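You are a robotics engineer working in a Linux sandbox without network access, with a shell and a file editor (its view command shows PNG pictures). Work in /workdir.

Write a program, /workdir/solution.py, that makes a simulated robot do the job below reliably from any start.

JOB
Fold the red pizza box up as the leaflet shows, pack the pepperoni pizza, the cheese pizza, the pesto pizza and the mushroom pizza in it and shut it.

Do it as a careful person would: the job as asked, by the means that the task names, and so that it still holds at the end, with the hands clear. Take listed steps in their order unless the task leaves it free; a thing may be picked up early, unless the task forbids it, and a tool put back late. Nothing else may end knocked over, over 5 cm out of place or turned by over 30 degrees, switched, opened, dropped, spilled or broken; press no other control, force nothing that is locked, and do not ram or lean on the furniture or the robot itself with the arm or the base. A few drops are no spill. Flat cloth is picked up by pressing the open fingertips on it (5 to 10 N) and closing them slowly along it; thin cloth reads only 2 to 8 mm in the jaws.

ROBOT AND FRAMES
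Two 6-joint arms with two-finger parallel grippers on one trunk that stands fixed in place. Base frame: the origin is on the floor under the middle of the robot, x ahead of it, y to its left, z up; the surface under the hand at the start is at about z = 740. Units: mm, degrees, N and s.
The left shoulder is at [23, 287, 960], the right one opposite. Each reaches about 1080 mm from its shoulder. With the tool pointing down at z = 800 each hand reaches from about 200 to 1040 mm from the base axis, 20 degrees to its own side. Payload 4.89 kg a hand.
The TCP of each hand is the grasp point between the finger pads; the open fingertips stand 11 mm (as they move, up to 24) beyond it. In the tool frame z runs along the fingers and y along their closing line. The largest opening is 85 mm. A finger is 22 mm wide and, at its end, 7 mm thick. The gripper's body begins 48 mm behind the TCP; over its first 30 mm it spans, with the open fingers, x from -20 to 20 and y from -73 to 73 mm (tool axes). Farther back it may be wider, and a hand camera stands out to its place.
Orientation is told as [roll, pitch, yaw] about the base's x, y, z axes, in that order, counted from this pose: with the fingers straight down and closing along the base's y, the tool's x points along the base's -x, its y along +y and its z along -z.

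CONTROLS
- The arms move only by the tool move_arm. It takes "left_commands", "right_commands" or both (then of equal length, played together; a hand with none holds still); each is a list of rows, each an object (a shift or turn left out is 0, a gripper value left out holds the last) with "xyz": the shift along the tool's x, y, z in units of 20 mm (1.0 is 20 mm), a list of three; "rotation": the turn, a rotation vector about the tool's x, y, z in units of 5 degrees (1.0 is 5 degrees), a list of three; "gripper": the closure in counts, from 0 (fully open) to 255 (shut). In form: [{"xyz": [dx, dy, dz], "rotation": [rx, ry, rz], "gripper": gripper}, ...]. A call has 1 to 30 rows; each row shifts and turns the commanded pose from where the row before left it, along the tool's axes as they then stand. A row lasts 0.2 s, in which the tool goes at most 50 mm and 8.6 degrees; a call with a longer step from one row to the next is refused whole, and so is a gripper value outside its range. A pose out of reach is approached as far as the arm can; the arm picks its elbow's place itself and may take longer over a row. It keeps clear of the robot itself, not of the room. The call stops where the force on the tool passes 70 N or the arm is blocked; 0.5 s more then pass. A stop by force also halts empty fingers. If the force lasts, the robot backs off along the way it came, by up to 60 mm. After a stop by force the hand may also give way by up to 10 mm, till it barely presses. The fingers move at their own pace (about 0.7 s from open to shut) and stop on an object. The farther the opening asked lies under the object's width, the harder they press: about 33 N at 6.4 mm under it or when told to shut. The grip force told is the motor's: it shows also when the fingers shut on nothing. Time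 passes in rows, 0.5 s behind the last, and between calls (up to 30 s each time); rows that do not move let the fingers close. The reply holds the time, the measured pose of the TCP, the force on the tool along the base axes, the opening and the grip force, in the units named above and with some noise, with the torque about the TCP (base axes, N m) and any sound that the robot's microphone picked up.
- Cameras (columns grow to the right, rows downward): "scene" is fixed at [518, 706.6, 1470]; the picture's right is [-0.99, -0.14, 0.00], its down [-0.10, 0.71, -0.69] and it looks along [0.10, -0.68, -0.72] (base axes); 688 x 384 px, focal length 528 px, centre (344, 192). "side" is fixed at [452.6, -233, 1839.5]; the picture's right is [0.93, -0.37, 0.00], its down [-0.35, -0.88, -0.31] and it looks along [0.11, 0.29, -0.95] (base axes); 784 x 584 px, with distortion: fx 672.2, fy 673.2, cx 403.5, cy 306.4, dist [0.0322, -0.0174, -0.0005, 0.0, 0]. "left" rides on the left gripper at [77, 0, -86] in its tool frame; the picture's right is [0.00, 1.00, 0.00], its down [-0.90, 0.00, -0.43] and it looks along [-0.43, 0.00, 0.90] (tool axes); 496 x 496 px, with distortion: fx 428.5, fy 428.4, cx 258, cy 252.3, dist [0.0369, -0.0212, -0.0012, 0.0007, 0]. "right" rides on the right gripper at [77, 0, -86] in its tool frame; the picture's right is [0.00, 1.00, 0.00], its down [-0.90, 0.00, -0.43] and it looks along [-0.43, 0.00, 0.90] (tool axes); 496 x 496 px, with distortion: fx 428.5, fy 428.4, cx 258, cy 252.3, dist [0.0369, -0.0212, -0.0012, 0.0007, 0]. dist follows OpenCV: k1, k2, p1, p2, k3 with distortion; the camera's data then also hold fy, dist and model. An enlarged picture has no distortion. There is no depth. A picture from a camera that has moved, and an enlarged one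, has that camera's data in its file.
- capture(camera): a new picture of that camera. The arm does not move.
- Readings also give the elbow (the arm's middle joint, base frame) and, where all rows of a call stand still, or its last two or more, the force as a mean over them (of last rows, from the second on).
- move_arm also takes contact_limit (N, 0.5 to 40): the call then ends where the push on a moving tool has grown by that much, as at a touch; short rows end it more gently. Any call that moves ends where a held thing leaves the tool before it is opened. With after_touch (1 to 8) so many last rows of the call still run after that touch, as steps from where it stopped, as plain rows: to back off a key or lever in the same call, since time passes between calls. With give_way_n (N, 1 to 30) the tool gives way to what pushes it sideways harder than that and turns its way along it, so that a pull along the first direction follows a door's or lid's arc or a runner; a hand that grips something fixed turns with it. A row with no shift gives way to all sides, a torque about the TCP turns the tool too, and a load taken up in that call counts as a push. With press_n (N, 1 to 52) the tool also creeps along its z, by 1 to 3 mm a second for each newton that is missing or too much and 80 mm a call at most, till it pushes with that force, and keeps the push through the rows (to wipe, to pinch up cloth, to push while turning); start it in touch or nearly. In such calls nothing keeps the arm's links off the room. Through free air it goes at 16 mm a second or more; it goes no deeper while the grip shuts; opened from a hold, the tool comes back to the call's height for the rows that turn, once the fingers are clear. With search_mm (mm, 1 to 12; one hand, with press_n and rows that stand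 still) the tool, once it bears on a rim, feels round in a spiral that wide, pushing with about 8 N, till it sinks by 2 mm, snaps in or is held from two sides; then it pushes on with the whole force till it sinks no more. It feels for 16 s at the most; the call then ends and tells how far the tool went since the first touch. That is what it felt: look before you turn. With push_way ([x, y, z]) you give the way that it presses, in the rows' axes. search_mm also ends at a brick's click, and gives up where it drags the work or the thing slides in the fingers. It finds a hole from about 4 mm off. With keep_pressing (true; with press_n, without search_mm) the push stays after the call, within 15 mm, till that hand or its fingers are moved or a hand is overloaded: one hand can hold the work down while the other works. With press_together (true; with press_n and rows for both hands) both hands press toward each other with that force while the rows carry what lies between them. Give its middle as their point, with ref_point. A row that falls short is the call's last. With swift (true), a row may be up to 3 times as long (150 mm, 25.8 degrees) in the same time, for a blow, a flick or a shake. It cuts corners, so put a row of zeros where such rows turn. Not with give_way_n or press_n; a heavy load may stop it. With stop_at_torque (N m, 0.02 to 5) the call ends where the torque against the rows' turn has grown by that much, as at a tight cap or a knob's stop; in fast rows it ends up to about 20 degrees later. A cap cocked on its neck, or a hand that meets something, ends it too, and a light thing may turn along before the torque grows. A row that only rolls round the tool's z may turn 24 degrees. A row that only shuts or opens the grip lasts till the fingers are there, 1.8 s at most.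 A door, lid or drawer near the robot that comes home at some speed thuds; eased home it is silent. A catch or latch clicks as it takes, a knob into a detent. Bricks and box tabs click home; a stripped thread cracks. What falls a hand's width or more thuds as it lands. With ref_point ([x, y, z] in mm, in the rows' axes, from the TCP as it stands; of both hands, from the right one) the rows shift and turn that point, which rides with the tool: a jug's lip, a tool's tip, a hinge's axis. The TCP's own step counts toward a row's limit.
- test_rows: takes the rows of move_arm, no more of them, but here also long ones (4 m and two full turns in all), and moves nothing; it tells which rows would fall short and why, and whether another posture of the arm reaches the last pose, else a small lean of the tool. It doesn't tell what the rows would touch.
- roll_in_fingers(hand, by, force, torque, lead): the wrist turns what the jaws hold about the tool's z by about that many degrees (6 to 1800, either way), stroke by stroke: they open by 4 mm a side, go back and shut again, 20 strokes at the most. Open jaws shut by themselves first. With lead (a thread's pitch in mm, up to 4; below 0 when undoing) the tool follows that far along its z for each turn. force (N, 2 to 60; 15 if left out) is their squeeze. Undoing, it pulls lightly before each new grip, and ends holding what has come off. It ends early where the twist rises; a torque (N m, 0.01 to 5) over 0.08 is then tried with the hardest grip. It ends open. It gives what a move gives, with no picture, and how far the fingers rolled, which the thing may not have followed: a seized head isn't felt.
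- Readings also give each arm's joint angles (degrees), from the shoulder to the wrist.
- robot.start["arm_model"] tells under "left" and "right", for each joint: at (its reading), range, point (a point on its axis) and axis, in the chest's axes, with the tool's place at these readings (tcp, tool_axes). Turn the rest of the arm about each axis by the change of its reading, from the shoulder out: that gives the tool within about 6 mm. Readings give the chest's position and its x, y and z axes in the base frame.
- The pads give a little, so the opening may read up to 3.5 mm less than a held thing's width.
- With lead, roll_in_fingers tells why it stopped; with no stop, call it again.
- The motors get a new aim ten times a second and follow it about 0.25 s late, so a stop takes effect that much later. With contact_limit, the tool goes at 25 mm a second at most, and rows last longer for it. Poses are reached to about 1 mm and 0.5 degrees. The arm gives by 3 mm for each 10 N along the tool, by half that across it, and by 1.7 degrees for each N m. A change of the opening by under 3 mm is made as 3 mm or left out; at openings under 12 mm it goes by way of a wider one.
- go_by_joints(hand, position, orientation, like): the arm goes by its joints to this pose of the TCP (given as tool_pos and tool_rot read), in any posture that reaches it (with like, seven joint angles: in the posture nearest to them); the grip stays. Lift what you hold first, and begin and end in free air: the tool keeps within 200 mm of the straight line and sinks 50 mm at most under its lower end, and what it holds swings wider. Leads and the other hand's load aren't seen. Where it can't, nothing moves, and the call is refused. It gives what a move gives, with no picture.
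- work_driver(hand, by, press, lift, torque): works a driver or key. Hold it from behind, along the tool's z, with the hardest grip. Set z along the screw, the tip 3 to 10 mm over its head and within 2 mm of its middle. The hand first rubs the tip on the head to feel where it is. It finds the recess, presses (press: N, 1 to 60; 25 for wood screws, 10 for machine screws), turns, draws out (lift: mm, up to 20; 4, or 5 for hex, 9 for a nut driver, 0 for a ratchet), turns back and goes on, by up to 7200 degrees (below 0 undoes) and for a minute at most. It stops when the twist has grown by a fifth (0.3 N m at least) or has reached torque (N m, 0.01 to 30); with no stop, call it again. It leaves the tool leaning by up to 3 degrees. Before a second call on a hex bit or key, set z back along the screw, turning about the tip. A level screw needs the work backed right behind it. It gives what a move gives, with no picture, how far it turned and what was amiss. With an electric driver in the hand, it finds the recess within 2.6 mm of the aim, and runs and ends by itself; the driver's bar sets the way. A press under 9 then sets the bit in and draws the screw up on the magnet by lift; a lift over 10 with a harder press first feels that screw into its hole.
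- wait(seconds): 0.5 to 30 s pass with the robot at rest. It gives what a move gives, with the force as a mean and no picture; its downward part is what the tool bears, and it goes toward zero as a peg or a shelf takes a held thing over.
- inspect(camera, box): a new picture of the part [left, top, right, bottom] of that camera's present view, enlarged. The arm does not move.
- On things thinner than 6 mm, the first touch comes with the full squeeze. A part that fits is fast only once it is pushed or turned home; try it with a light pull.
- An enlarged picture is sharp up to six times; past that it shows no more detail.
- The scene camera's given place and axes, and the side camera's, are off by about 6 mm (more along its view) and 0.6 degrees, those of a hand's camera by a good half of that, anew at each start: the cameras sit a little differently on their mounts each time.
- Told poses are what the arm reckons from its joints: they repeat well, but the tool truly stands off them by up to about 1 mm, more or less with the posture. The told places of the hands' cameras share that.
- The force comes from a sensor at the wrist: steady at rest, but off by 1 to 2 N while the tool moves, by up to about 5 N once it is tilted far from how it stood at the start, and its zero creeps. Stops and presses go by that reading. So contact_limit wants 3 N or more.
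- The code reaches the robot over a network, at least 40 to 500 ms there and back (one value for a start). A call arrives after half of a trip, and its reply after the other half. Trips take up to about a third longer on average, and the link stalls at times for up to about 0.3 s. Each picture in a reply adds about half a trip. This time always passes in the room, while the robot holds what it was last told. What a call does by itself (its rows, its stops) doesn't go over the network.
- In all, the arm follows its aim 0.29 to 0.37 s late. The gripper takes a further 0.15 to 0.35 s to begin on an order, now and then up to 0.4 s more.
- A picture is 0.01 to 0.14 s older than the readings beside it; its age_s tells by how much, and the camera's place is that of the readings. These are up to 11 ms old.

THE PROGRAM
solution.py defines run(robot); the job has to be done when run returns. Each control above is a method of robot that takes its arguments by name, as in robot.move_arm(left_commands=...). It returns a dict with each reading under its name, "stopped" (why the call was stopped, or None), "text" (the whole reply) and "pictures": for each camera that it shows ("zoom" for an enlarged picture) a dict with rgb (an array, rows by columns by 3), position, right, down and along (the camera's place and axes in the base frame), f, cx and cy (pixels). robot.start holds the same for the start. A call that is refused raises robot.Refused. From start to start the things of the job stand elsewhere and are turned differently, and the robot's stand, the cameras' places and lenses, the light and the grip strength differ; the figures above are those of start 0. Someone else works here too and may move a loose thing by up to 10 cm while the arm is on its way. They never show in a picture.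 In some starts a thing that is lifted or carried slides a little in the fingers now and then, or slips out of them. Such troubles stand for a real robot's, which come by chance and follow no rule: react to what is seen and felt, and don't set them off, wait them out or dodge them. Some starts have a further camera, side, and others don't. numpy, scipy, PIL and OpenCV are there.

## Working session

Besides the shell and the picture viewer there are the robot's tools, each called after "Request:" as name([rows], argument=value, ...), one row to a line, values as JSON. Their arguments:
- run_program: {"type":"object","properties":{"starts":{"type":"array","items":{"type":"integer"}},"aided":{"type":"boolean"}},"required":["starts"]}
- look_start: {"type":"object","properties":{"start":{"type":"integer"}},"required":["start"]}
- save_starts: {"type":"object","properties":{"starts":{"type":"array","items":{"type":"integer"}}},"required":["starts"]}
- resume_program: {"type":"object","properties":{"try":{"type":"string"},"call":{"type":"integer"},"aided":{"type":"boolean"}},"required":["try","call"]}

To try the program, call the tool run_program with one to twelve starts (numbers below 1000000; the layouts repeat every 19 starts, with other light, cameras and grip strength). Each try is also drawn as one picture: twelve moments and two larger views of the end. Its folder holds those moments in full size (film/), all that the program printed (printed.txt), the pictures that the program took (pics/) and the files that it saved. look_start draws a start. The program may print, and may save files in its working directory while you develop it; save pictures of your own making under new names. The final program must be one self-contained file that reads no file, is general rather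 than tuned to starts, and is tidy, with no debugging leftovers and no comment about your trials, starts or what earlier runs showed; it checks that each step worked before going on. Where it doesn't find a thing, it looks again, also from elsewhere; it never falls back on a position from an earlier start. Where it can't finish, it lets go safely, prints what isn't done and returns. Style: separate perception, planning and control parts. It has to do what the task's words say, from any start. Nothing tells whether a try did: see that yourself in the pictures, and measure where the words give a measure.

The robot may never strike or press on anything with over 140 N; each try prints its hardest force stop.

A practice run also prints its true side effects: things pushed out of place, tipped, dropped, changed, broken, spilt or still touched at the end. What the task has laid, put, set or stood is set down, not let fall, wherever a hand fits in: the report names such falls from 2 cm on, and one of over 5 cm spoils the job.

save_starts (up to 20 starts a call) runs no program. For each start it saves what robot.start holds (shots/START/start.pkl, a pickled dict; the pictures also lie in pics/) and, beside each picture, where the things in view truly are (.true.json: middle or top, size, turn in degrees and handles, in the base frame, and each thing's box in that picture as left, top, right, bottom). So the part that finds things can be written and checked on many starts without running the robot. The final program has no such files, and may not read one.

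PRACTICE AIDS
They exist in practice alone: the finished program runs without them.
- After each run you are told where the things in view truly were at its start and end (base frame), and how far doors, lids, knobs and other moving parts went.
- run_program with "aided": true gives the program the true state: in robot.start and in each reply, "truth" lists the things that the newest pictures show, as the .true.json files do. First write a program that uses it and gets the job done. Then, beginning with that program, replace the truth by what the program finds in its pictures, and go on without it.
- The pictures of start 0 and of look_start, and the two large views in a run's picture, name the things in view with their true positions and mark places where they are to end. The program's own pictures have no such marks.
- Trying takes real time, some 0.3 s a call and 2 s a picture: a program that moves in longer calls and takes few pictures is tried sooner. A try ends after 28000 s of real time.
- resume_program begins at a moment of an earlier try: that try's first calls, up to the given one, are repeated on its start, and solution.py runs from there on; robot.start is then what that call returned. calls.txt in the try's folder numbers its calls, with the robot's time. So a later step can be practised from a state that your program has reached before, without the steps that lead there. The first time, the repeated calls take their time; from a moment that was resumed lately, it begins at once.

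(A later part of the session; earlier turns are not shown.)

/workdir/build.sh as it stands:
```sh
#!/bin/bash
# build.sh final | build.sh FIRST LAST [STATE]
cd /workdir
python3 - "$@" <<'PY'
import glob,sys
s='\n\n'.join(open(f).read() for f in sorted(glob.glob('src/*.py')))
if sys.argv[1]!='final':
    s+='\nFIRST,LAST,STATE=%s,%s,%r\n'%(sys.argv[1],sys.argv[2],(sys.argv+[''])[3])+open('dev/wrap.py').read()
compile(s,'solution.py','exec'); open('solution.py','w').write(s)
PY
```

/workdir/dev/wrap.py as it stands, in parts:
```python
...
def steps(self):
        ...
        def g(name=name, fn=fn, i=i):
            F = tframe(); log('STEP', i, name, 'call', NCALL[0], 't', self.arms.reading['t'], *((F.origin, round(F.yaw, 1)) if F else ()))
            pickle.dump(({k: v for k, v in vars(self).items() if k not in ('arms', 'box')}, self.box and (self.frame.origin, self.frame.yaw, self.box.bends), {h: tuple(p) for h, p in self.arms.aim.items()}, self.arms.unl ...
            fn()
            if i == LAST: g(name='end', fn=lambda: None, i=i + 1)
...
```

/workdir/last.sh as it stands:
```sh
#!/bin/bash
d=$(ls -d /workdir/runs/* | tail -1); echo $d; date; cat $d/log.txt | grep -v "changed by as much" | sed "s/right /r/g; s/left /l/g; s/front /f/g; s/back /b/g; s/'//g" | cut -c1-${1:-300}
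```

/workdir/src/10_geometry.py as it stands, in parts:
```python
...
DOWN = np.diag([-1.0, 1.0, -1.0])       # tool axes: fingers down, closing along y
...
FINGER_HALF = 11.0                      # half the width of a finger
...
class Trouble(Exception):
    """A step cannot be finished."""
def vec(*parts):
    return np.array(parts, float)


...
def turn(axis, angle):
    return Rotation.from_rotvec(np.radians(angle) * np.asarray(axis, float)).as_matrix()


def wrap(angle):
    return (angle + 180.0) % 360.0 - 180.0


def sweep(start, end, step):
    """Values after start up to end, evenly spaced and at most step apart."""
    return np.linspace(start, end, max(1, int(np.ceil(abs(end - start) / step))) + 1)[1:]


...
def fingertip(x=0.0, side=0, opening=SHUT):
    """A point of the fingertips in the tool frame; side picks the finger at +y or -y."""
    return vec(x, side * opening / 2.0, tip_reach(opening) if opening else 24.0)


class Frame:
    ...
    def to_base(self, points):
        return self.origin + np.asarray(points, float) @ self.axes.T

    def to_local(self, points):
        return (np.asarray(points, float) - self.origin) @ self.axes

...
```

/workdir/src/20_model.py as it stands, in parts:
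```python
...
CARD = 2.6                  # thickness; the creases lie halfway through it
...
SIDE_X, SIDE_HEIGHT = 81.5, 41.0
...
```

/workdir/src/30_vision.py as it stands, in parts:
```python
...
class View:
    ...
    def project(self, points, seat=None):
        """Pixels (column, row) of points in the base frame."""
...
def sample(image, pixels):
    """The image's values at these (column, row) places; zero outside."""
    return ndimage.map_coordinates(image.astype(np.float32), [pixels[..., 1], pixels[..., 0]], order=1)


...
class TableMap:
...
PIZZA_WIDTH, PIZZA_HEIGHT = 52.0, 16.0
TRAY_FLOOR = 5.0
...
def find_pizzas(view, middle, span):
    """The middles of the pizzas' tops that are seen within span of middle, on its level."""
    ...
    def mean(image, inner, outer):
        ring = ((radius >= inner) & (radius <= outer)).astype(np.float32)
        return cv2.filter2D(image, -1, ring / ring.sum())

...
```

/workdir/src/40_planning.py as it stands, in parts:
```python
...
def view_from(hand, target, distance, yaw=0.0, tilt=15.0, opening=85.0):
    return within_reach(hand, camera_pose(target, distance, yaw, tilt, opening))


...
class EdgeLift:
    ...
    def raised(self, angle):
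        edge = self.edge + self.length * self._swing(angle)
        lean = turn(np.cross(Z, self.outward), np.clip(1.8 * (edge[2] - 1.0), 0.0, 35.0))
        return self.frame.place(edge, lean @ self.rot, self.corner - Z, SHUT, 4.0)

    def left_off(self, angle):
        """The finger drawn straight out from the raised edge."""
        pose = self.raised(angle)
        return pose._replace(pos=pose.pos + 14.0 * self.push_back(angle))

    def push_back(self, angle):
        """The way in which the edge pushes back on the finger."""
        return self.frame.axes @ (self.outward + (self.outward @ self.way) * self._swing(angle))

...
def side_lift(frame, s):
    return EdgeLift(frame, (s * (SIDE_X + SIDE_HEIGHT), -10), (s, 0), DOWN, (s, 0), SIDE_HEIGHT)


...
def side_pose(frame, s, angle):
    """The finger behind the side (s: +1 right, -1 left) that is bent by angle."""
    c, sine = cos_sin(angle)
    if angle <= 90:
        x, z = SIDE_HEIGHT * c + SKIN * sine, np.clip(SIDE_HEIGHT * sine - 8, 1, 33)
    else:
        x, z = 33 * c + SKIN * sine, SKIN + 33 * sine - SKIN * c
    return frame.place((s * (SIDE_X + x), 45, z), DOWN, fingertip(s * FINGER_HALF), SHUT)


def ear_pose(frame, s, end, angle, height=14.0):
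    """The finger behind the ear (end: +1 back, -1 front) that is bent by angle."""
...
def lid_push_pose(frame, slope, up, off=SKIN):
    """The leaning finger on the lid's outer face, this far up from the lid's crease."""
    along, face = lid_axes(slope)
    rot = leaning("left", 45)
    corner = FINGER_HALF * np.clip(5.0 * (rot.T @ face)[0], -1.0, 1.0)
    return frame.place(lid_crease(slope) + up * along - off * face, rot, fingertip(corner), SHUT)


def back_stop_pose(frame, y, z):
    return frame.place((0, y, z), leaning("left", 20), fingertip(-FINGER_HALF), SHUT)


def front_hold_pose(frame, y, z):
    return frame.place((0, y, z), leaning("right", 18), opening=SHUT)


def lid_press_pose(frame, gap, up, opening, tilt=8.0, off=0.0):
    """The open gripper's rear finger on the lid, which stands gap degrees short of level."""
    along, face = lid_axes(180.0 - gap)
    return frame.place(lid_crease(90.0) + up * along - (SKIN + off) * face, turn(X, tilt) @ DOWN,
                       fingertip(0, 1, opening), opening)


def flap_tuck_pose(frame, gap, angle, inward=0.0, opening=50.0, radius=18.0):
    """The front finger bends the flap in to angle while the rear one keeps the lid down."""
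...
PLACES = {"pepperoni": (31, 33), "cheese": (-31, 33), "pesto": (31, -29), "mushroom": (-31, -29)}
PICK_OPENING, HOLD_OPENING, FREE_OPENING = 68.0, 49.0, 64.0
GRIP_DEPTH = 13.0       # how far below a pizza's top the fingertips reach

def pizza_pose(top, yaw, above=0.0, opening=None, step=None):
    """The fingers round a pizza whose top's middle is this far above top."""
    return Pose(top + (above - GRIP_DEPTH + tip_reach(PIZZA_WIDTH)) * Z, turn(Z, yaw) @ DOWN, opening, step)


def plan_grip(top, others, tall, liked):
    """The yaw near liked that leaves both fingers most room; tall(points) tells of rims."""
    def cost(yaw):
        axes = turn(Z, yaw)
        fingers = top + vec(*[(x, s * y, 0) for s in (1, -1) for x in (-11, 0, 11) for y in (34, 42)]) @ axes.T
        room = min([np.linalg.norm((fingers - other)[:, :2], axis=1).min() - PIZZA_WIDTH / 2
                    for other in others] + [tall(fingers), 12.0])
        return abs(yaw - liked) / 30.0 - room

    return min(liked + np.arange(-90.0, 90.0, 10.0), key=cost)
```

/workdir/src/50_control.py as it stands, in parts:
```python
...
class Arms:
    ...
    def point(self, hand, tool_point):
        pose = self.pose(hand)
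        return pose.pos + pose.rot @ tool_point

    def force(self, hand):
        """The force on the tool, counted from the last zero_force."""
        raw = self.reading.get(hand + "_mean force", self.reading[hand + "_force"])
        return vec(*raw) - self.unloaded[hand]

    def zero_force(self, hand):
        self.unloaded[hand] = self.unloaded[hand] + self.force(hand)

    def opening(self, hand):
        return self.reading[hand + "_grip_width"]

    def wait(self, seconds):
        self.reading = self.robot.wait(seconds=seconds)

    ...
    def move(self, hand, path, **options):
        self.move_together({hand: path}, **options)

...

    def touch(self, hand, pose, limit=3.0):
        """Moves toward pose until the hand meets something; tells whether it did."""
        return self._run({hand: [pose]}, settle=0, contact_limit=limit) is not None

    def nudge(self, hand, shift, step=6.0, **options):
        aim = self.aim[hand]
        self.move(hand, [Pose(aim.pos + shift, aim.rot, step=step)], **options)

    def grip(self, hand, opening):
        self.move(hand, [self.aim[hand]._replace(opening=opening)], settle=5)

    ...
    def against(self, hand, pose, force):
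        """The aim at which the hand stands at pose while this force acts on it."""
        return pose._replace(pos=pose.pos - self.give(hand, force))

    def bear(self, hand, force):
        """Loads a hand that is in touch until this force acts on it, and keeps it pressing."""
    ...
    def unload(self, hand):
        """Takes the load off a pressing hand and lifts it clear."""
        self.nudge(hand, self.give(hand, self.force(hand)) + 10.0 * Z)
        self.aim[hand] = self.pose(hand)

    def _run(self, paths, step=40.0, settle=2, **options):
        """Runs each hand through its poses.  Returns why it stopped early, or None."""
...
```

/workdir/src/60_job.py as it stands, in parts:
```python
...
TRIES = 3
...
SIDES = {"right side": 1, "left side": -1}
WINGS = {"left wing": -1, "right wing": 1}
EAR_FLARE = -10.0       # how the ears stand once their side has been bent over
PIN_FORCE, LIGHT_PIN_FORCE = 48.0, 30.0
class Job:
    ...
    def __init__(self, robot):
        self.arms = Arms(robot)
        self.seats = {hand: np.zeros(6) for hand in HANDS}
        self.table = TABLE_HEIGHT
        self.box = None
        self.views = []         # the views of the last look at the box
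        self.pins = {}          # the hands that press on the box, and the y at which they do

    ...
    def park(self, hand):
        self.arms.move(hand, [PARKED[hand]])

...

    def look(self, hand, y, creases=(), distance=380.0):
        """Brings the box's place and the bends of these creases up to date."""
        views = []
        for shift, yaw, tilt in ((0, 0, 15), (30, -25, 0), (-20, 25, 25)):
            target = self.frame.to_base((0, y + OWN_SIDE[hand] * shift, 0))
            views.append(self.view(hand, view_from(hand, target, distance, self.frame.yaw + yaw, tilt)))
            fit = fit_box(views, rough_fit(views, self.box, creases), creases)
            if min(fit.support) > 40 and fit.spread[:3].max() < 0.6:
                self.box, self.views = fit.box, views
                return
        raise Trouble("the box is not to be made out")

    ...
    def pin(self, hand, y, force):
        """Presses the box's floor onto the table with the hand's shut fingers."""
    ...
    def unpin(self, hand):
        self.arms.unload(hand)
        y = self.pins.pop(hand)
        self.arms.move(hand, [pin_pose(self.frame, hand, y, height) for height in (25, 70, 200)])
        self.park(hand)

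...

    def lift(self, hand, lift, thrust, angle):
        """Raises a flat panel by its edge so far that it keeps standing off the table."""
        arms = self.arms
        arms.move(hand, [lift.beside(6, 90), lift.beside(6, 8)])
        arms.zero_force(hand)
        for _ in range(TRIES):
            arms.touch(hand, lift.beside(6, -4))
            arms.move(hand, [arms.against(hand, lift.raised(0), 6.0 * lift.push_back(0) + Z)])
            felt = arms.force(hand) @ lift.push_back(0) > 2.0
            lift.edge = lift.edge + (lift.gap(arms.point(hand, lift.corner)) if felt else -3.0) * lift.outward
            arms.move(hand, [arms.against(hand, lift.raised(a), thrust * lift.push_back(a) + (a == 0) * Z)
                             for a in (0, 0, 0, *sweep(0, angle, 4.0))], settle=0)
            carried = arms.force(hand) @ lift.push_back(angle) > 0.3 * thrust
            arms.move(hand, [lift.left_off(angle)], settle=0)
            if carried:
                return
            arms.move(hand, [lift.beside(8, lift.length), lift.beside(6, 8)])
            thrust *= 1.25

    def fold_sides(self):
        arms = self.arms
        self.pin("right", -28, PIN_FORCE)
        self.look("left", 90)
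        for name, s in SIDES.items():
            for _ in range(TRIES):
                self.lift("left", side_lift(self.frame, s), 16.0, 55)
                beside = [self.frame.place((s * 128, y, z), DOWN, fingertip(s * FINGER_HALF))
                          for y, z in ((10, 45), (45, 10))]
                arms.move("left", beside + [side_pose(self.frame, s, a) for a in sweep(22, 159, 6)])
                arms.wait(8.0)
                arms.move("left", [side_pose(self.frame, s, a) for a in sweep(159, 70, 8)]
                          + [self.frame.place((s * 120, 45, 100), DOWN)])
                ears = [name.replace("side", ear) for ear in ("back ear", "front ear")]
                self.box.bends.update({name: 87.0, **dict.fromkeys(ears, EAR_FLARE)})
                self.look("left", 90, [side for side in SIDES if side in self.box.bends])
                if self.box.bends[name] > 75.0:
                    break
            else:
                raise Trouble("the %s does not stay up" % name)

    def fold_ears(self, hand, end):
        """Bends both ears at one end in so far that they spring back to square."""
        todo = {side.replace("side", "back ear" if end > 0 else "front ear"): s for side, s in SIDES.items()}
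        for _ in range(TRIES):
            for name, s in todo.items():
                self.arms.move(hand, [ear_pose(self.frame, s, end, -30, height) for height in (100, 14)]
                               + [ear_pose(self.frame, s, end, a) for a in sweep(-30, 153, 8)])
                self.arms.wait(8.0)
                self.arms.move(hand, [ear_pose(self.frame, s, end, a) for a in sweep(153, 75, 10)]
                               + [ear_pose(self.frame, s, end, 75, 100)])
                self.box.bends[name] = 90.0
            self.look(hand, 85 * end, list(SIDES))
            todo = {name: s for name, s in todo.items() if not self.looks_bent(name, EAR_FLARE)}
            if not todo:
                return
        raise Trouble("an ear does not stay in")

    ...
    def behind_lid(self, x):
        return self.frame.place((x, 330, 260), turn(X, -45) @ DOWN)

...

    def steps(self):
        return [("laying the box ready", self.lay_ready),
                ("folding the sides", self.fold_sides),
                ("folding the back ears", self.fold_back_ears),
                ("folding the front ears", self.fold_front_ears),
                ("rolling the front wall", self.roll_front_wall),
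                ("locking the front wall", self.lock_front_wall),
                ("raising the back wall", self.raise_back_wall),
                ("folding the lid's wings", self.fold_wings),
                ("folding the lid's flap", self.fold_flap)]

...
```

View /workdir/runs/043_start3/pics/003_right.png

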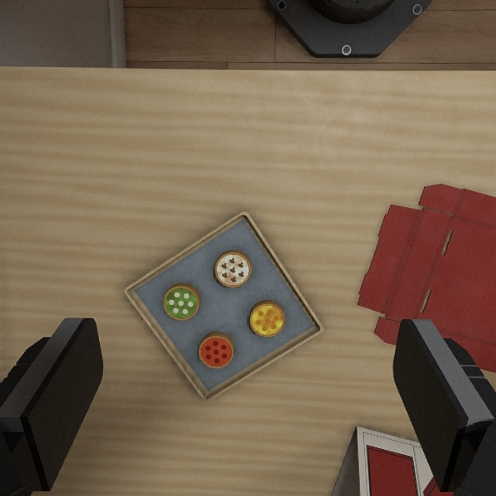

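View /workdir/runs/047_start0/film.png

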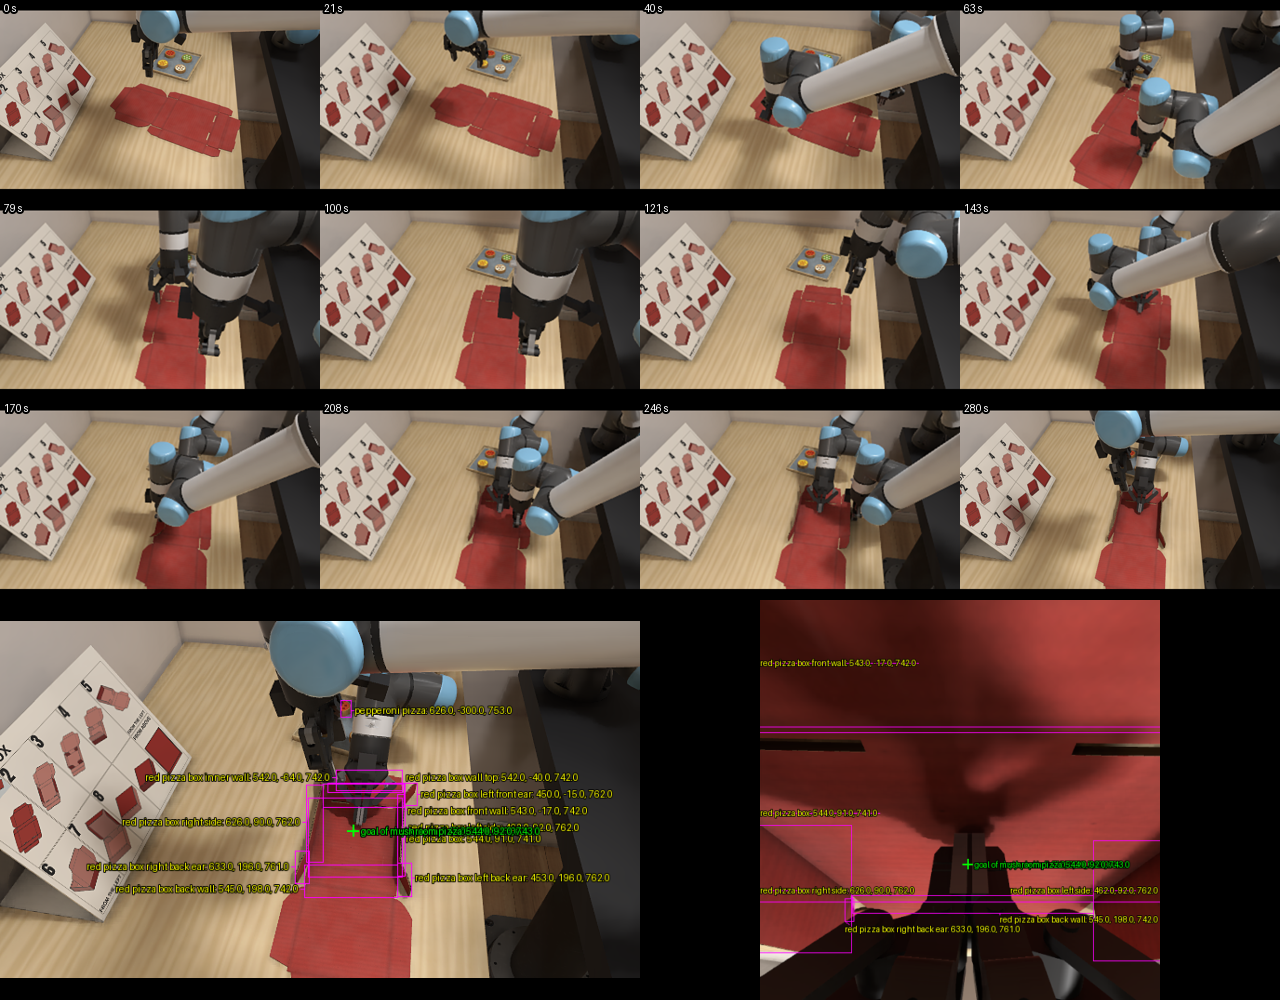

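```bash
cd /workdir && python3 - <<'E'
import re
def sub(f,a,b,n=1):
    s=open(f).read(); assert s.count(a)>=1,(f,a); s=s.replace(a,b) if n==0 else s.replace(a,b,n); open(f,'w').write(s)
sub('dev/wrap.py',"('arms', 'box')","('arms', 'box', 'views')")
sub('src/50_control.py',"self._run({hand: [pose]}, settle=0, contact_limit=limit)","self._run({hand: [pose]}, step=1.5, settle=0, contact_limit=limit)")
sub('src/40_planning.py',"np.clip(SIDE_HEIGHT * sine - 8, 1, 33)","max(SIDE_HEIGHT * sine - 17, 1.0)")
s=open('src/60_job.py').read()
a=s.index('    def lift(self'); b=s.index('    def fold_ears')
s=s[:a]+'''    def lift(self, hand, lift, thrust, angle):
        """Raises a flat panel by its edge so far that it keeps standing off the table."""
        arms = self.arms
        arms.move(hand, [lift.beside(6, 90)], settle=0)
        for _ in range(TRIES):
            arms.move(hand, [lift.beside(6, 6)])
            arms.zero_force(hand)
            arms.touch(hand, lift.beside(6, -4))
            arms.move(hand, [arms.against(hand, lift.raised(0), 6.0 * lift.push_back(0) + Z)])
            felt = arms.force(hand) @ lift.push_back(0) > 2.0
            lift.edge = lift.edge + (lift.gap(arms.point(hand, lift.corner)) if felt else -3.0) * lift.outward
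            arms.move(hand, [arms.against(hand, lift.raised(a), thrust * lift.push_back(a) + (a == 0) * Z)
                             for a in (0, 0, 0, *sweep(0, angle, 4.0))])
            loaded = arms.force(hand)
            arms.move(hand, [lift.left_off(angle)])
            if np.linalg.norm(loaded - arms.force(hand)) > 3.0:
                return
            arms.move(hand, [lift.beside(8, lift.length)], settle=0)
            thrust *= 1.25

    def fold_sides(self):
        arms = self.arms
        self.pin("right", -28, PIN_FORCE)
        self.look("left", 90)
        for name, s in SIDES.items():
            for _ in range(TRIES):
                if self.box.bends.get(name, 0.0) < 14.0:
                    self.lift("left", side_lift(self.frame, s), 16.0, 55)
                beside = [self.frame.place((s * 128, 45, z), DOWN, fingertip(s * FINGER_HALF)) for z in (55, 2)]
                arms.move("left", beside + [side_pose(self.frame, s, a) for a in sweep(16, 156, 6)])
                arms.wait(8.0)
                arms.move("left", [side_pose(self.frame, s, a) for a in sweep(156, 70, 8)]
                          + [self.frame.place((s * 120, 45, 100), DOWN)])
                ears = [name.replace("side", ear) for ear in ("back ear", "front ear")]
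                self.box.bends.update({name: 87.0, **dict.fromkeys(ears, EAR_FLARE)})
                self.look("left", 90, [side for side in SIDES if side in self.box.bends])
                if self.box.bends[name] > 75.0:
                    break
            else:
                raise Trouble("the %s does not stay up" % name)

'''+s[b:]
s=s.replace("ear_pose(self.frame, s, end, -30, height)","ear_pose(self.frame, s, end, -40, height)").replace("sweep(-30, 153, 8)","sweep(-40, 153, 8)")
s=s.replace('''    def look(self, hand, y, creases=(), distance=380.0):''','''    def look(self, hand, y, creases=(), distance=380.0, tilt=15.0):''')
s=s.replace('''        for shift, yaw, tilt in ((0, 0, 15), (30, -25, 0), (-20, 25, 25)):''','''        for shift, yaw, more in ((0, 0, 0), (30, -25, -15), (-20, 25, 10)):''')
s=s.replace("self.frame.yaw + yaw, tilt)))","self.frame.yaw + yaw, tilt + more)))")
a=s.index('    def steps(self)')
s=s[:a]+'''    # ---- packing ----------------------------------------------------------------------

    def sight_pizzas(self, spot, distance, span):
        """Looks straight down on a spot and notes the pizzas that lie round it."""
        level = vec(*spot[:2], self.table + TRAY_FLOOR + PIZZA_HEIGHT)
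        view = self.view("right", view_from("right", level, distance, tilt=25.0))
        found = find_pizzas(view, level, span)
        self.pizzas.update(found)
        return view, found

    def find_pizza(self, name):
        """A close view of the named pizza and the middle of its top."""
        spots = [self.frame.to_base((x, y, 0)) for x, y in PIZZA_SEARCH]
        for spot in spots + [None]:
            if name in self.pizzas:
                view, found = self.sight_pizzas(self.pizzas.pop(name), 260.0, 130.0)
                if name in found:
                    return view, found[name]
            if spot is not None:
                self.sight_pizzas(spot, 520.0, 280.0)
        raise Trouble("the %s pizza is not to be seen" % name)

    def in_box(self, top):
        return np.abs(self.frame.to_local(top)[:2]).max() < 62.0

    def pick(self, view, top):
        """Takes the pizza by its rim; tells whether it is in the fingers."""
        arms = self.arms
        yaw = plan_grip(view, top, self.frame.yaw + 45.0)
        arms.move("right", [pizza_pose(top, yaw, above, PICK_OPENING) for above in (70.0, 20.0)])
        if not arms.touch("right", pizza_pose(top, yaw), 5.0, 4.0):
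            arms.grip("right", 56.0)
            arms.grip("right", HOLD_OPENING)
            if self.holds_pizza():
                return yaw
        arms.grip("right", PICK_OPENING)
        arms.move("right", [pizza_pose(top, yaw, 70.0)])
        return None

    def holds_pizza(self):
        return abs(self.arms.opening("right") - PIZZA_WIDTH) < 2.0 and self.arms.squeeze("right") > 5.0

    def set_down(self, top, yaw):
        """Lowers the held pizza until it rests with its top at about top, and leaves it."""
        arms = self.arms
        arms.move("right", [pizza_pose(top, yaw, 7.0, step=12.0)])
        arms.touch("right", pizza_pose(top, yaw, -2.5))
        arms.grip("right", FREE_OPENING)
        arms.move("right", [pizza_pose(top, yaw, 70.0, step=15.0)])

    def pack_pizza(self, name):
        for _ in range(TRIES + 3):
            self.look("right", 20, [], 420.0)
            place = self.frame.to_base((*PLACES[name], CARD + PIZZA_HEIGHT))
            view, top = self.find_pizza(name)
            if np.linalg.norm((top - place)[:2]) < 8.0:
                return
            floor = CARD if self.in_box(top) else 0.0 if on_bare_table(view, top) else TRAY_FLOOR
            top = vec(*top[:2], self.table + floor + PIZZA_HEIGHT)
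            yaw = self.pick(view, top)
            if yaw is None:
                continue
            for pose in carry_path(self.frame, top, yaw, place):
                self.arms.move("right", [pose], settle=0)
                self.pizzas[name] = pose.pos
                if not self.holds_pizza():
                    self.arms.nudge("right", 70.0 * Z, 20.0)
                    break
            else:
                self.set_down(place, self.frame.yaw + 45.0)
        raise Trouble("the %s pizza could not be packed" % name)

    def pack(self):
        self.park("left")
        self.unpin("right")
        for name in PLACES:
            self.pack_pizza(name)
        _, found = self.sight_pizzas(self.frame.origin, 260.0, 130.0)
        for name in PLACES:
            if name not in found or not self.in_box(found[name]):
                self.pack_pizza(name)

    # ---- shutting ---------------------------------------------------------------------

    def swing_lid_over(self):
        """The right hand holds the front wall down while the left one pushes the lid over."""
        arms, frame = self.arms, self.frame
        arms.move("right", [front_hold_pose(frame, y, z) for y, z in ((-130, 160), (-110, 110), (-87.8, 52))])
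        arms.zero_force("right")
        if not arms.touch("right", front_hold_pose(frame, -87.8, 35), 4.0):
            raise Trouble("the front wall was not felt")
        arms.bear("right", 12.0 * Z)
        behind = lid_push_pose(frame, 30, 148)
        arms.move("left", [self.behind_lid(0), behind._replace(pos=behind.pos + frame.axes @ vec(0, 70, 40)), behind]
                  + [lid_push_pose(frame, a, np.interp(a, (95, 145), (148, 85))) for a in sweep(30, 150, 5)])
        arms.unload("right")

    def tuck_flap(self):
        """The right hand takes the lid over and tucks its flap in; the left one backs the box."""
        arms, frame = self.arms, self.frame
        arms.move("right", [front_hold_pose(frame, -135, 110), front_hold_pose(frame, -125, 170)]
                  + [lid_press_pose(frame, gap, 128, 85, off=off) for gap, off in ((30, 50), (30, 5), (24, 0))])
        arms.move("left", [lid_push_pose(frame, 150, 85, 30), back_stop_pose(frame, 110, 80),
                           back_stop_pose(frame, 100, 33)])
        arms.move("right", [lid_press_pose(frame, gap, 128, 85) for gap in (19, 14)])
        arms.move("left", [back_stop_pose(frame, 88.3, 33)], step=5.0)
        arms.move("right", [lid_press_pose(frame, 14, 128, opening, 5) for opening in (75, 66, 58, 58, 58)]
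                  + [flap_tuck_pose(frame, 14, 56)])
        arms.move("right", [flap_tuck_pose(frame, 14, a, 0.13 * (a - 56)) for a in sweep(56, 100, 5)])
        arms.move("right", [flap_tuck_pose(frame, gap, 100, 6.0) for gap in sweep(14, 8, 1)])
        arms.move("left", [back_stop_pose(frame, 92, 33)], step=2.0)
        arms.move("right", [flap_tuck_pose(frame, 8, 100), flap_tuck_pose(frame, 8, 85),
                            lid_press_pose(frame, 8, 135, 64, 0)])

    def press_lid_home(self):
        arms, frame = self.arms, self.frame
        for gap in (5, 2, 0, -1, -2):
            arms.move("right", [lid_press_pose(frame, gap, 135, 64, -6)])
        arms.wait(3.0)
        arms.move("right", [lid_press_pose(frame, 0, 135, 64, -6, off) for off in (10, 120)])
        arms.move("left", [back_stop_pose(frame, 100, 33), back_stop_pose(frame, 150, 150)])
        self.park("left")

    def shut(self):
        for _ in range(TRIES):
            self.look("right", 20, [], 420.0)
            self.swing_lid_over()
            self.tuck_flap()
            self.press_lid_home()
            self.box.bends.update(dict.fromkeys(["back wall", "lid", "flap", *WINGS], 90.0))
            self.arms.wait(5.0)
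            self.look("right", 0, ["lid"], 380.0, -20.0)
            if self.box.bends["lid"] > 86.0:
                return
        raise Trouble("the lid does not stay shut")

'''+s[a:]
s=s.replace('''("folding the lid's flap", self.fold_flap)]''','''("folding the lid's flap", self.fold_flap),
                ("packing the pizzas", self.pack),
                ("shutting the lid", self.shut)]''')
s=s.replace('''        self.pins = {}  ''','''        self.pizzas = {}        # where each pizza was last seen or held
        self.pins = {}  ''')
open('src/60_job.py','w').write(s)
sub('src/50_control.py','''    def touch(self, hand, pose, limit=3.0):''','''    def touch(self, hand, pose, limit=3.0, step=1.5):''')
sub('src/50_control.py',"step=1.5, settle=0, contact_limit=limit","step, settle=0, contact_limit=limit")
sub('src/50_control.py','''    def wait(self''','''    def squeeze(self, hand):
        return self.reading[hand + "_grasp_force"]

    def wait(self''')
s=open('src/40_planning.py').read()
a=s.index('def plan_grip')
s=s[:a]+'''def plan_grip(view, top, liked):
    """The yaw near liked at which both fingers come down on a bare surface."""
    patch = vec(*[(x, y, -8) for x in range(-14, 15, 4) for y in range(32, 47, 2)])

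    def cost(yaw):
        return abs(yaw - liked) / 3000.0 + max(
            unevenness(view, top + patch @ turn(Z, yaw + side).T) for side in (0, 180))

    return min(liked + np.arange(-90.0, 90.0, 10.0), key=cost)


def carry_path(frame, top, yaw, place):
    """Takes a pizza to above its place, high only where it has to clear the front wall."""
    def at(point, bottom, turned):
        return pizza_pose(vec(*point[:2], frame.origin[2] + PIZZA_HEIGHT), turned, bottom, step=25.0)

    placed = frame.yaw + 45.0
    gate = frame.to_base((frame.to_local(place)[0], -140, 0))
    if frame.to_local(top)[1] > -140:
        return [at(top, HIGH, yaw), at(place, HIGH, placed)]
    return [at(top, LOW, yaw), at(gate, LOW, placed), at(gate, HIGH, placed), at(place, HIGH, placed)]
'''
s=s.replace('''GRIP_DEPTH = 13.0 ''','''LOW, HIGH = 27.0, 48.0  # heights at which a pizza is carried over the tray and over the box's wall
GRIP_DEPTH = 13.0 ''')
s=s.replace('''PICK_OPENING, HOLD''','''PIZZA_SEARCH = ((0, -360), (0, -40), (-200, -480), (200, -480), (-200, -150), (200, -150), (0, 380))
PICK_OPENING, HOLD''')
open('src/40_planning.py','w').write(s)
open('src/30_vision.py','a').write('''

def on_bare_table(view, top):
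    ring = top + vec(*[(36 * c, 36 * s, -PIZZA_HEIGHT) for c, s in map(cos_sin, range(0, 360, 15))])
    return sample(view.table, view.project(ring)).mean() > 0.6


def unevenness(view, points):
    """How much the colour varies over these points; a bare surface gives next to nothing."""
    pixels = view.project(points)
    return sum(np.std(sample(image, pixels)) for image in (view.redness, view.blueness))
''')
E
./build.sh 0 10
```

```text
(no output)
```

Request:
run_program(starts=[0], aided=true)

```text
start 0: the program crashed; ended at 43 s after 20 calls; force stops 0; side effects: none; picture: runs/048_start0/film.png
truly, at the start (base frame, mm): red pizza box middle [496.0, 100.0, 741.0], turned -105.0 degrees; pepperoni pizza middle [626.0, -300.0, 753.0], turned 74.0 degrees; red pizza box inside top [498.0, 99.0, 743.0], turned -105.0 degrees; cheese pizza middle [650.0, -216.0, 753.0], turned 114.0 degrees; pesto pizza middle [541.0, -276.0, 753.0], turned 154.0 degrees; mushroom pizza middle [566.0, -191.0, 753.0], turned -166.0 degrees; red pizza box left back ear middle [626.0, 170.0, 741.0], turned to 0.0 degrees (shut 90.0, open 0.0); red pizza box back wall middle [600.0, 72.0, 741.0], turned to -0.0 degrees (shut 90.0, open 0.0); red pizza box left lid wing middle [725.0, 133.0, 741.0], turned to 0.0 degrees (shut 90.0, open 0.0); red pizza box lid middle [698.0, 45.0, 741.0], turned to 0.0 degrees (shut 90.0, open 0.0); red pizza box left side middle [523.0, 198.0, 741.0], turned to 0.0 degrees (shut 90.0, open 0.0); red pizza box right back ear middle [572.0, -27.0, 741.0], turned to 0.0 degrees (shut 90.0, open 0.0); red pizza box right lid wing middle [676.0, -45.0, 741.0], turned to 0.0 degrees (shut 90.0, open 0.0); red pizza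 box lid flap middle [792.0, 19.0, 741.0], turned to 0.0 degrees (shut 90.0, open 0.0); red pizza box right side middle [469.0, 1.0, 741.0], turned to 0.0 degrees (shut 90.0, open 0.0); pizza project tray middle [596.0, -246.0, 748.0], turned 74.0 degrees
truly, at the end (base frame, mm): red pizza box middle [496.0, 100.0, 741.0], turned -105.0 degrees; pepperoni pizza middle [626.0, -300.0, 753.0], turned 74.0 degrees; red pizza box inside top [498.0, 99.0, 743.0], turned -105.0 degrees; cheese pizza middle [650.0, -216.0, 753.0], turned 114.0 degrees; pesto pizza middle [541.0, -276.0, 753.0], turned 154.0 degrees; mushroom pizza middle [566.0, -191.0, 753.0], turned -166.0 degrees; red pizza box right front ear middle [364.0, 30.0, 741.0], turned to -0.0 degrees (shut 90.0, open 0.0); red pizza box left back ear middle [626.0, 170.0, 741.0], turned to 0.0 degrees (shut 90.0, open 0.0); red pizza box left lid wing middle [725.0, 133.0, 741.0], turned to 0.0 degrees (shut 90.0, open 0.0); red pizza box inner wall middle [347.0, 140.0, 741.0], turned to 0.0 degrees (shut 90.0, open 0.0); red pizza box wall top middle [370.0, 134.0, 741.0], turned to 0.0 degrees (shut 90.0, open 0.0); red pizza box front wall middle [393.0, 128.0, 741.0], turned to -0.0 degrees (shut 90.0, open 0.0); red pizza box back wall middle [600.0, 72.0, 741.0], turned to -0.0 degrees (shut 90.0, open 0.0); red pizza box lid middle [698.0, 45.0, 741.0], turned to 0.0 degrees (shut 90.0, open 0.0); red pizza box left side middle [523.0, 198.0, 741.0], turned to 0.0 degrees (shut 90.0, open 0.0); red pizza box right side middle [469.0, 1.0, 741.0], turned to 0.0 degrees (shut 90.0, open 0.0)
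truly, parts that move: red pizza box left back ear turns from 90 (shut) to 0 (open) degrees: 0 at the start, 0 to 0 on the way, 0 at the end; red pizza box back wall turns from 90 (shut) to 0 (open) degrees: -0 at the start, -0 to -0 on the way, -0 at the end; red pizza box left lid wing turns from 90 (shut) to 0 (open) degrees: 0 at the start, 0 to 0 on the way, 0 at the end; red pizza box lid turns from 90 (shut) to 0 (open) degrees: 0 at the start, 0 to 0 on the way, 0 at the end; red pizza box left side turns from 90 (shut) to 0 (open) degrees: 0 at the start, 0 to 0 on the way, 0 at the end; red pizza box right back ear turns from 90 (shut) to 0 (open) degrees: 0 at the start, 0 to 0 on the way, 0 at the end; red pizza box right lid wing turns from 90 (shut) to 0 (open) degrees: 0 at the start, 0 to 0 on the way, 0 at the end; red pizza box lid flap turns from 90 (shut) to 0 (open) degrees: 0 at the start, 0 to 0 on the way, 0 at the end
Traceback (most recent call last):
  File "solution.py", line 1542, in run
    _main(spy)
    ~~~~~^^^^^
  File "solution.py", line 1460, in run
    step()
    ~~~~^^
  File "solution.py", line 1530, in g
    fn()
    ~~^^
  File "solution.py", line 1046, in lay_ready
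    if self.learn_seat("left") and self.slide(plan_slide(chart, self.box)):
                                   ~~~~~~~~~~^^^^^^^^^^^^^^^^^^^^^^^^^^^^^
  File "solution.py", line 1070, in slide
    arms.touch(hand, cage_pose(start, hand, grip, 1, -8))
    ~~~~~~~~~~^^^^^^^^^^^^^^^^^^^^^^^^^^^^^^^^^^^^^^^^^^^
  File "solution.py", line 849, in touch
    return self._run({hand: [pose]}, step, settle=0, contact_limit=limit) is not None
           ~~~~~~~~~^^^^^^^^^^^^^^^^^^^^^^^^^^^^^^^^^^^^^^^^^^^^^^^^^^^^^
TypeError: _run() takes 2 positional arguments but 3 were given
```

```bash
cd /workdir && ./last.sh 200 | tail -n +12 | head -220
```

```text
(no output)
```

```bash
cd /workdir && sed -i 's/self._run({hand: \[pose\]}, step, settle=0/self._run({hand: [pose]}, step=step, settle=0/' src/50_control.py && ./build.sh 0 10 && python3 -m pyflakes solution.py 2>/dev/null | head; wc -l solution.py
```

```text
1542 solution.py
```

Request:
run_program(starts=[0], aided=true)

```text
start 0: the program ran to its end; ended at 621 s after 226 calls; force stops 0; side effects: none; picture: runs/049_start0/film.png
truly, at the start (base frame, mm): red pizza box middle [496.0, 100.0, 741.0], turned -105.0 degrees; pepperoni pizza middle [626.0, -300.0, 753.0], turned 74.0 degrees; red pizza box inside top [498.0, 99.0, 743.0], turned -105.0 degrees; cheese pizza middle [650.0, -216.0, 753.0], turned 114.0 degrees; pesto pizza middle [541.0, -276.0, 753.0], turned 154.0 degrees; mushroom pizza middle [566.0, -191.0, 753.0], turned -166.0 degrees; red pizza box left back ear middle [626.0, 170.0, 741.0], turned to 0.0 degrees (shut 90.0, open 0.0); red pizza box back wall middle [600.0, 72.0, 741.0], turned to -0.0 degrees (shut 90.0, open 0.0); red pizza box left lid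 wing middle [725.0, 133.0, 741.0], turned to 0.0 degrees (shut 90.0, open 0.0); red pizza box lid middle [698.0, 45.0, 741.0], turned to 0.0 degrees (shut 90.0, open 0.0); red pizza box left side middle [523.0, 198.0, 741.0], turned to 0.0 degrees (shut 90.0, open 0.0); red pizza box right back ear middle [572.0, -27.0, 741.0], turned to 0.0 degrees (shut 90.0, open 0.0); red pizza box right lid wing middle [676.0, -45.0, 741.0], turned to 0.0 degrees (shut 90.0, open 0.0); red pizza box lid flap middle [792.0, 19.0, 741.0], turned to 0.0 degrees (shut 90.0, open 0.0); red pizza box right side middle [469.0, 1.0, 741.0], turned to 0.0 degrees (shut 90.0, open 0.0); pizza project tray middle [596.0, -246.0, 748.0], turned 74.0 degrees
truly, at the end (base frame, mm): red pizza box middle [542.0, 91.0, 741.0], turned -1.0 degrees; pepperoni pizza middle [626.0, -300.0, 753.0], turned 74.0 degrees; red pizza box inside top [542.0, 93.0, 743.0], turned -1.0 degrees; cheese pizza middle [650.0, -216.0, 753.0], turned 114.0 degrees; pesto pizza middle [541.0, -276.0, 753.0], turned 154.0 degrees; mushroom pizza middle [566.0, -191.0, 753.0], turned -166.0 degrees; red pizza box inner wall middle [541.0, -3.0, 787.0], turned to 71.5 degrees (shut 90.0, open 0.0); red pizza box wall top middle [540.0, -22.0, 776.0], turned to 37.5 degrees (shut 90.0, open 0.0); red pizza box right front ear middle [598.0, 7.0, 764.0], turned to 90.2 degrees (shut 90.0, open 0.0); red pizza box front wall middle [541.0, -9.0, 757.0], turned to 49.5 degrees (shut 90.0, open 0.0); red pizza box right side middle [625.0, 90.0, 762.0], turned to 86.4 degrees (shut 90.0, open 0.0); red pizza box left front ear middle [484.0, 9.0, 763.0], turned to 89.3 degrees (shut 90.0, open 0.0); red pizza box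 left side middle [459.0, 93.0, 762.0], turned to 87.0 degrees (shut 90.0, open 0.0); red pizza box right back ear middle [603.0, 175.0, 763.0], turned to 87.6 degrees (shut 90.0, open 0.0); red pizza box left back ear middle [484.0, 175.0, 763.0], turned to 90.9 degrees (shut 90.0, open 0.0); red pizza box back wall middle [543.0, 199.0, 742.0], turned to 0.3 degrees (shut 90.0, open 0.0)
truly, parts that move: red pizza box left back ear turns from 90 (shut) to 0 (open) degrees: 0 at the start, -27.9 to 153.5 on the way, 90.9 at the end; red pizza box back wall turns from 90 (shut) to 0 (open) degrees: -0 at the start, -0 to 0.5 on the way, 0.3 at the end; red pizza box left lid wing turns from 90 (shut) to 0 (open) degrees: 0 at the start, 0 to 0 on the way, -0 at the end; red pizza box lid turns from 90 (shut) to 0 (open) degrees: 0 at the start, -0.3 to 0 on the way, -0.3 at the end; red pizza box left side turns from 90 (shut) to 0 (open) degrees: 0 at the start, 0 to 146.2 on the way, 87 at the end; red pizza box right back ear turns from 90 (shut) to 0 (open) degrees: 0 at the start, -25.9 to 148 on the way, 87.6 at the end; red pizza box right lid wing turns from 90 (shut) to 0 (open) degrees: 0 at the start, 0 to 0 on the way, 0 at the end; red pizza box lid flap turns from 90 (shut) to 0 (open) degrees: 0 at the start, 0 to 0 on the way, 0 at the end
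Not done: locking the front wall, raising the back wall, folding the lid's wings, folding the lid's flap, packing the pizzas, shutting the lid; the front wall's tabs did not click home.
```

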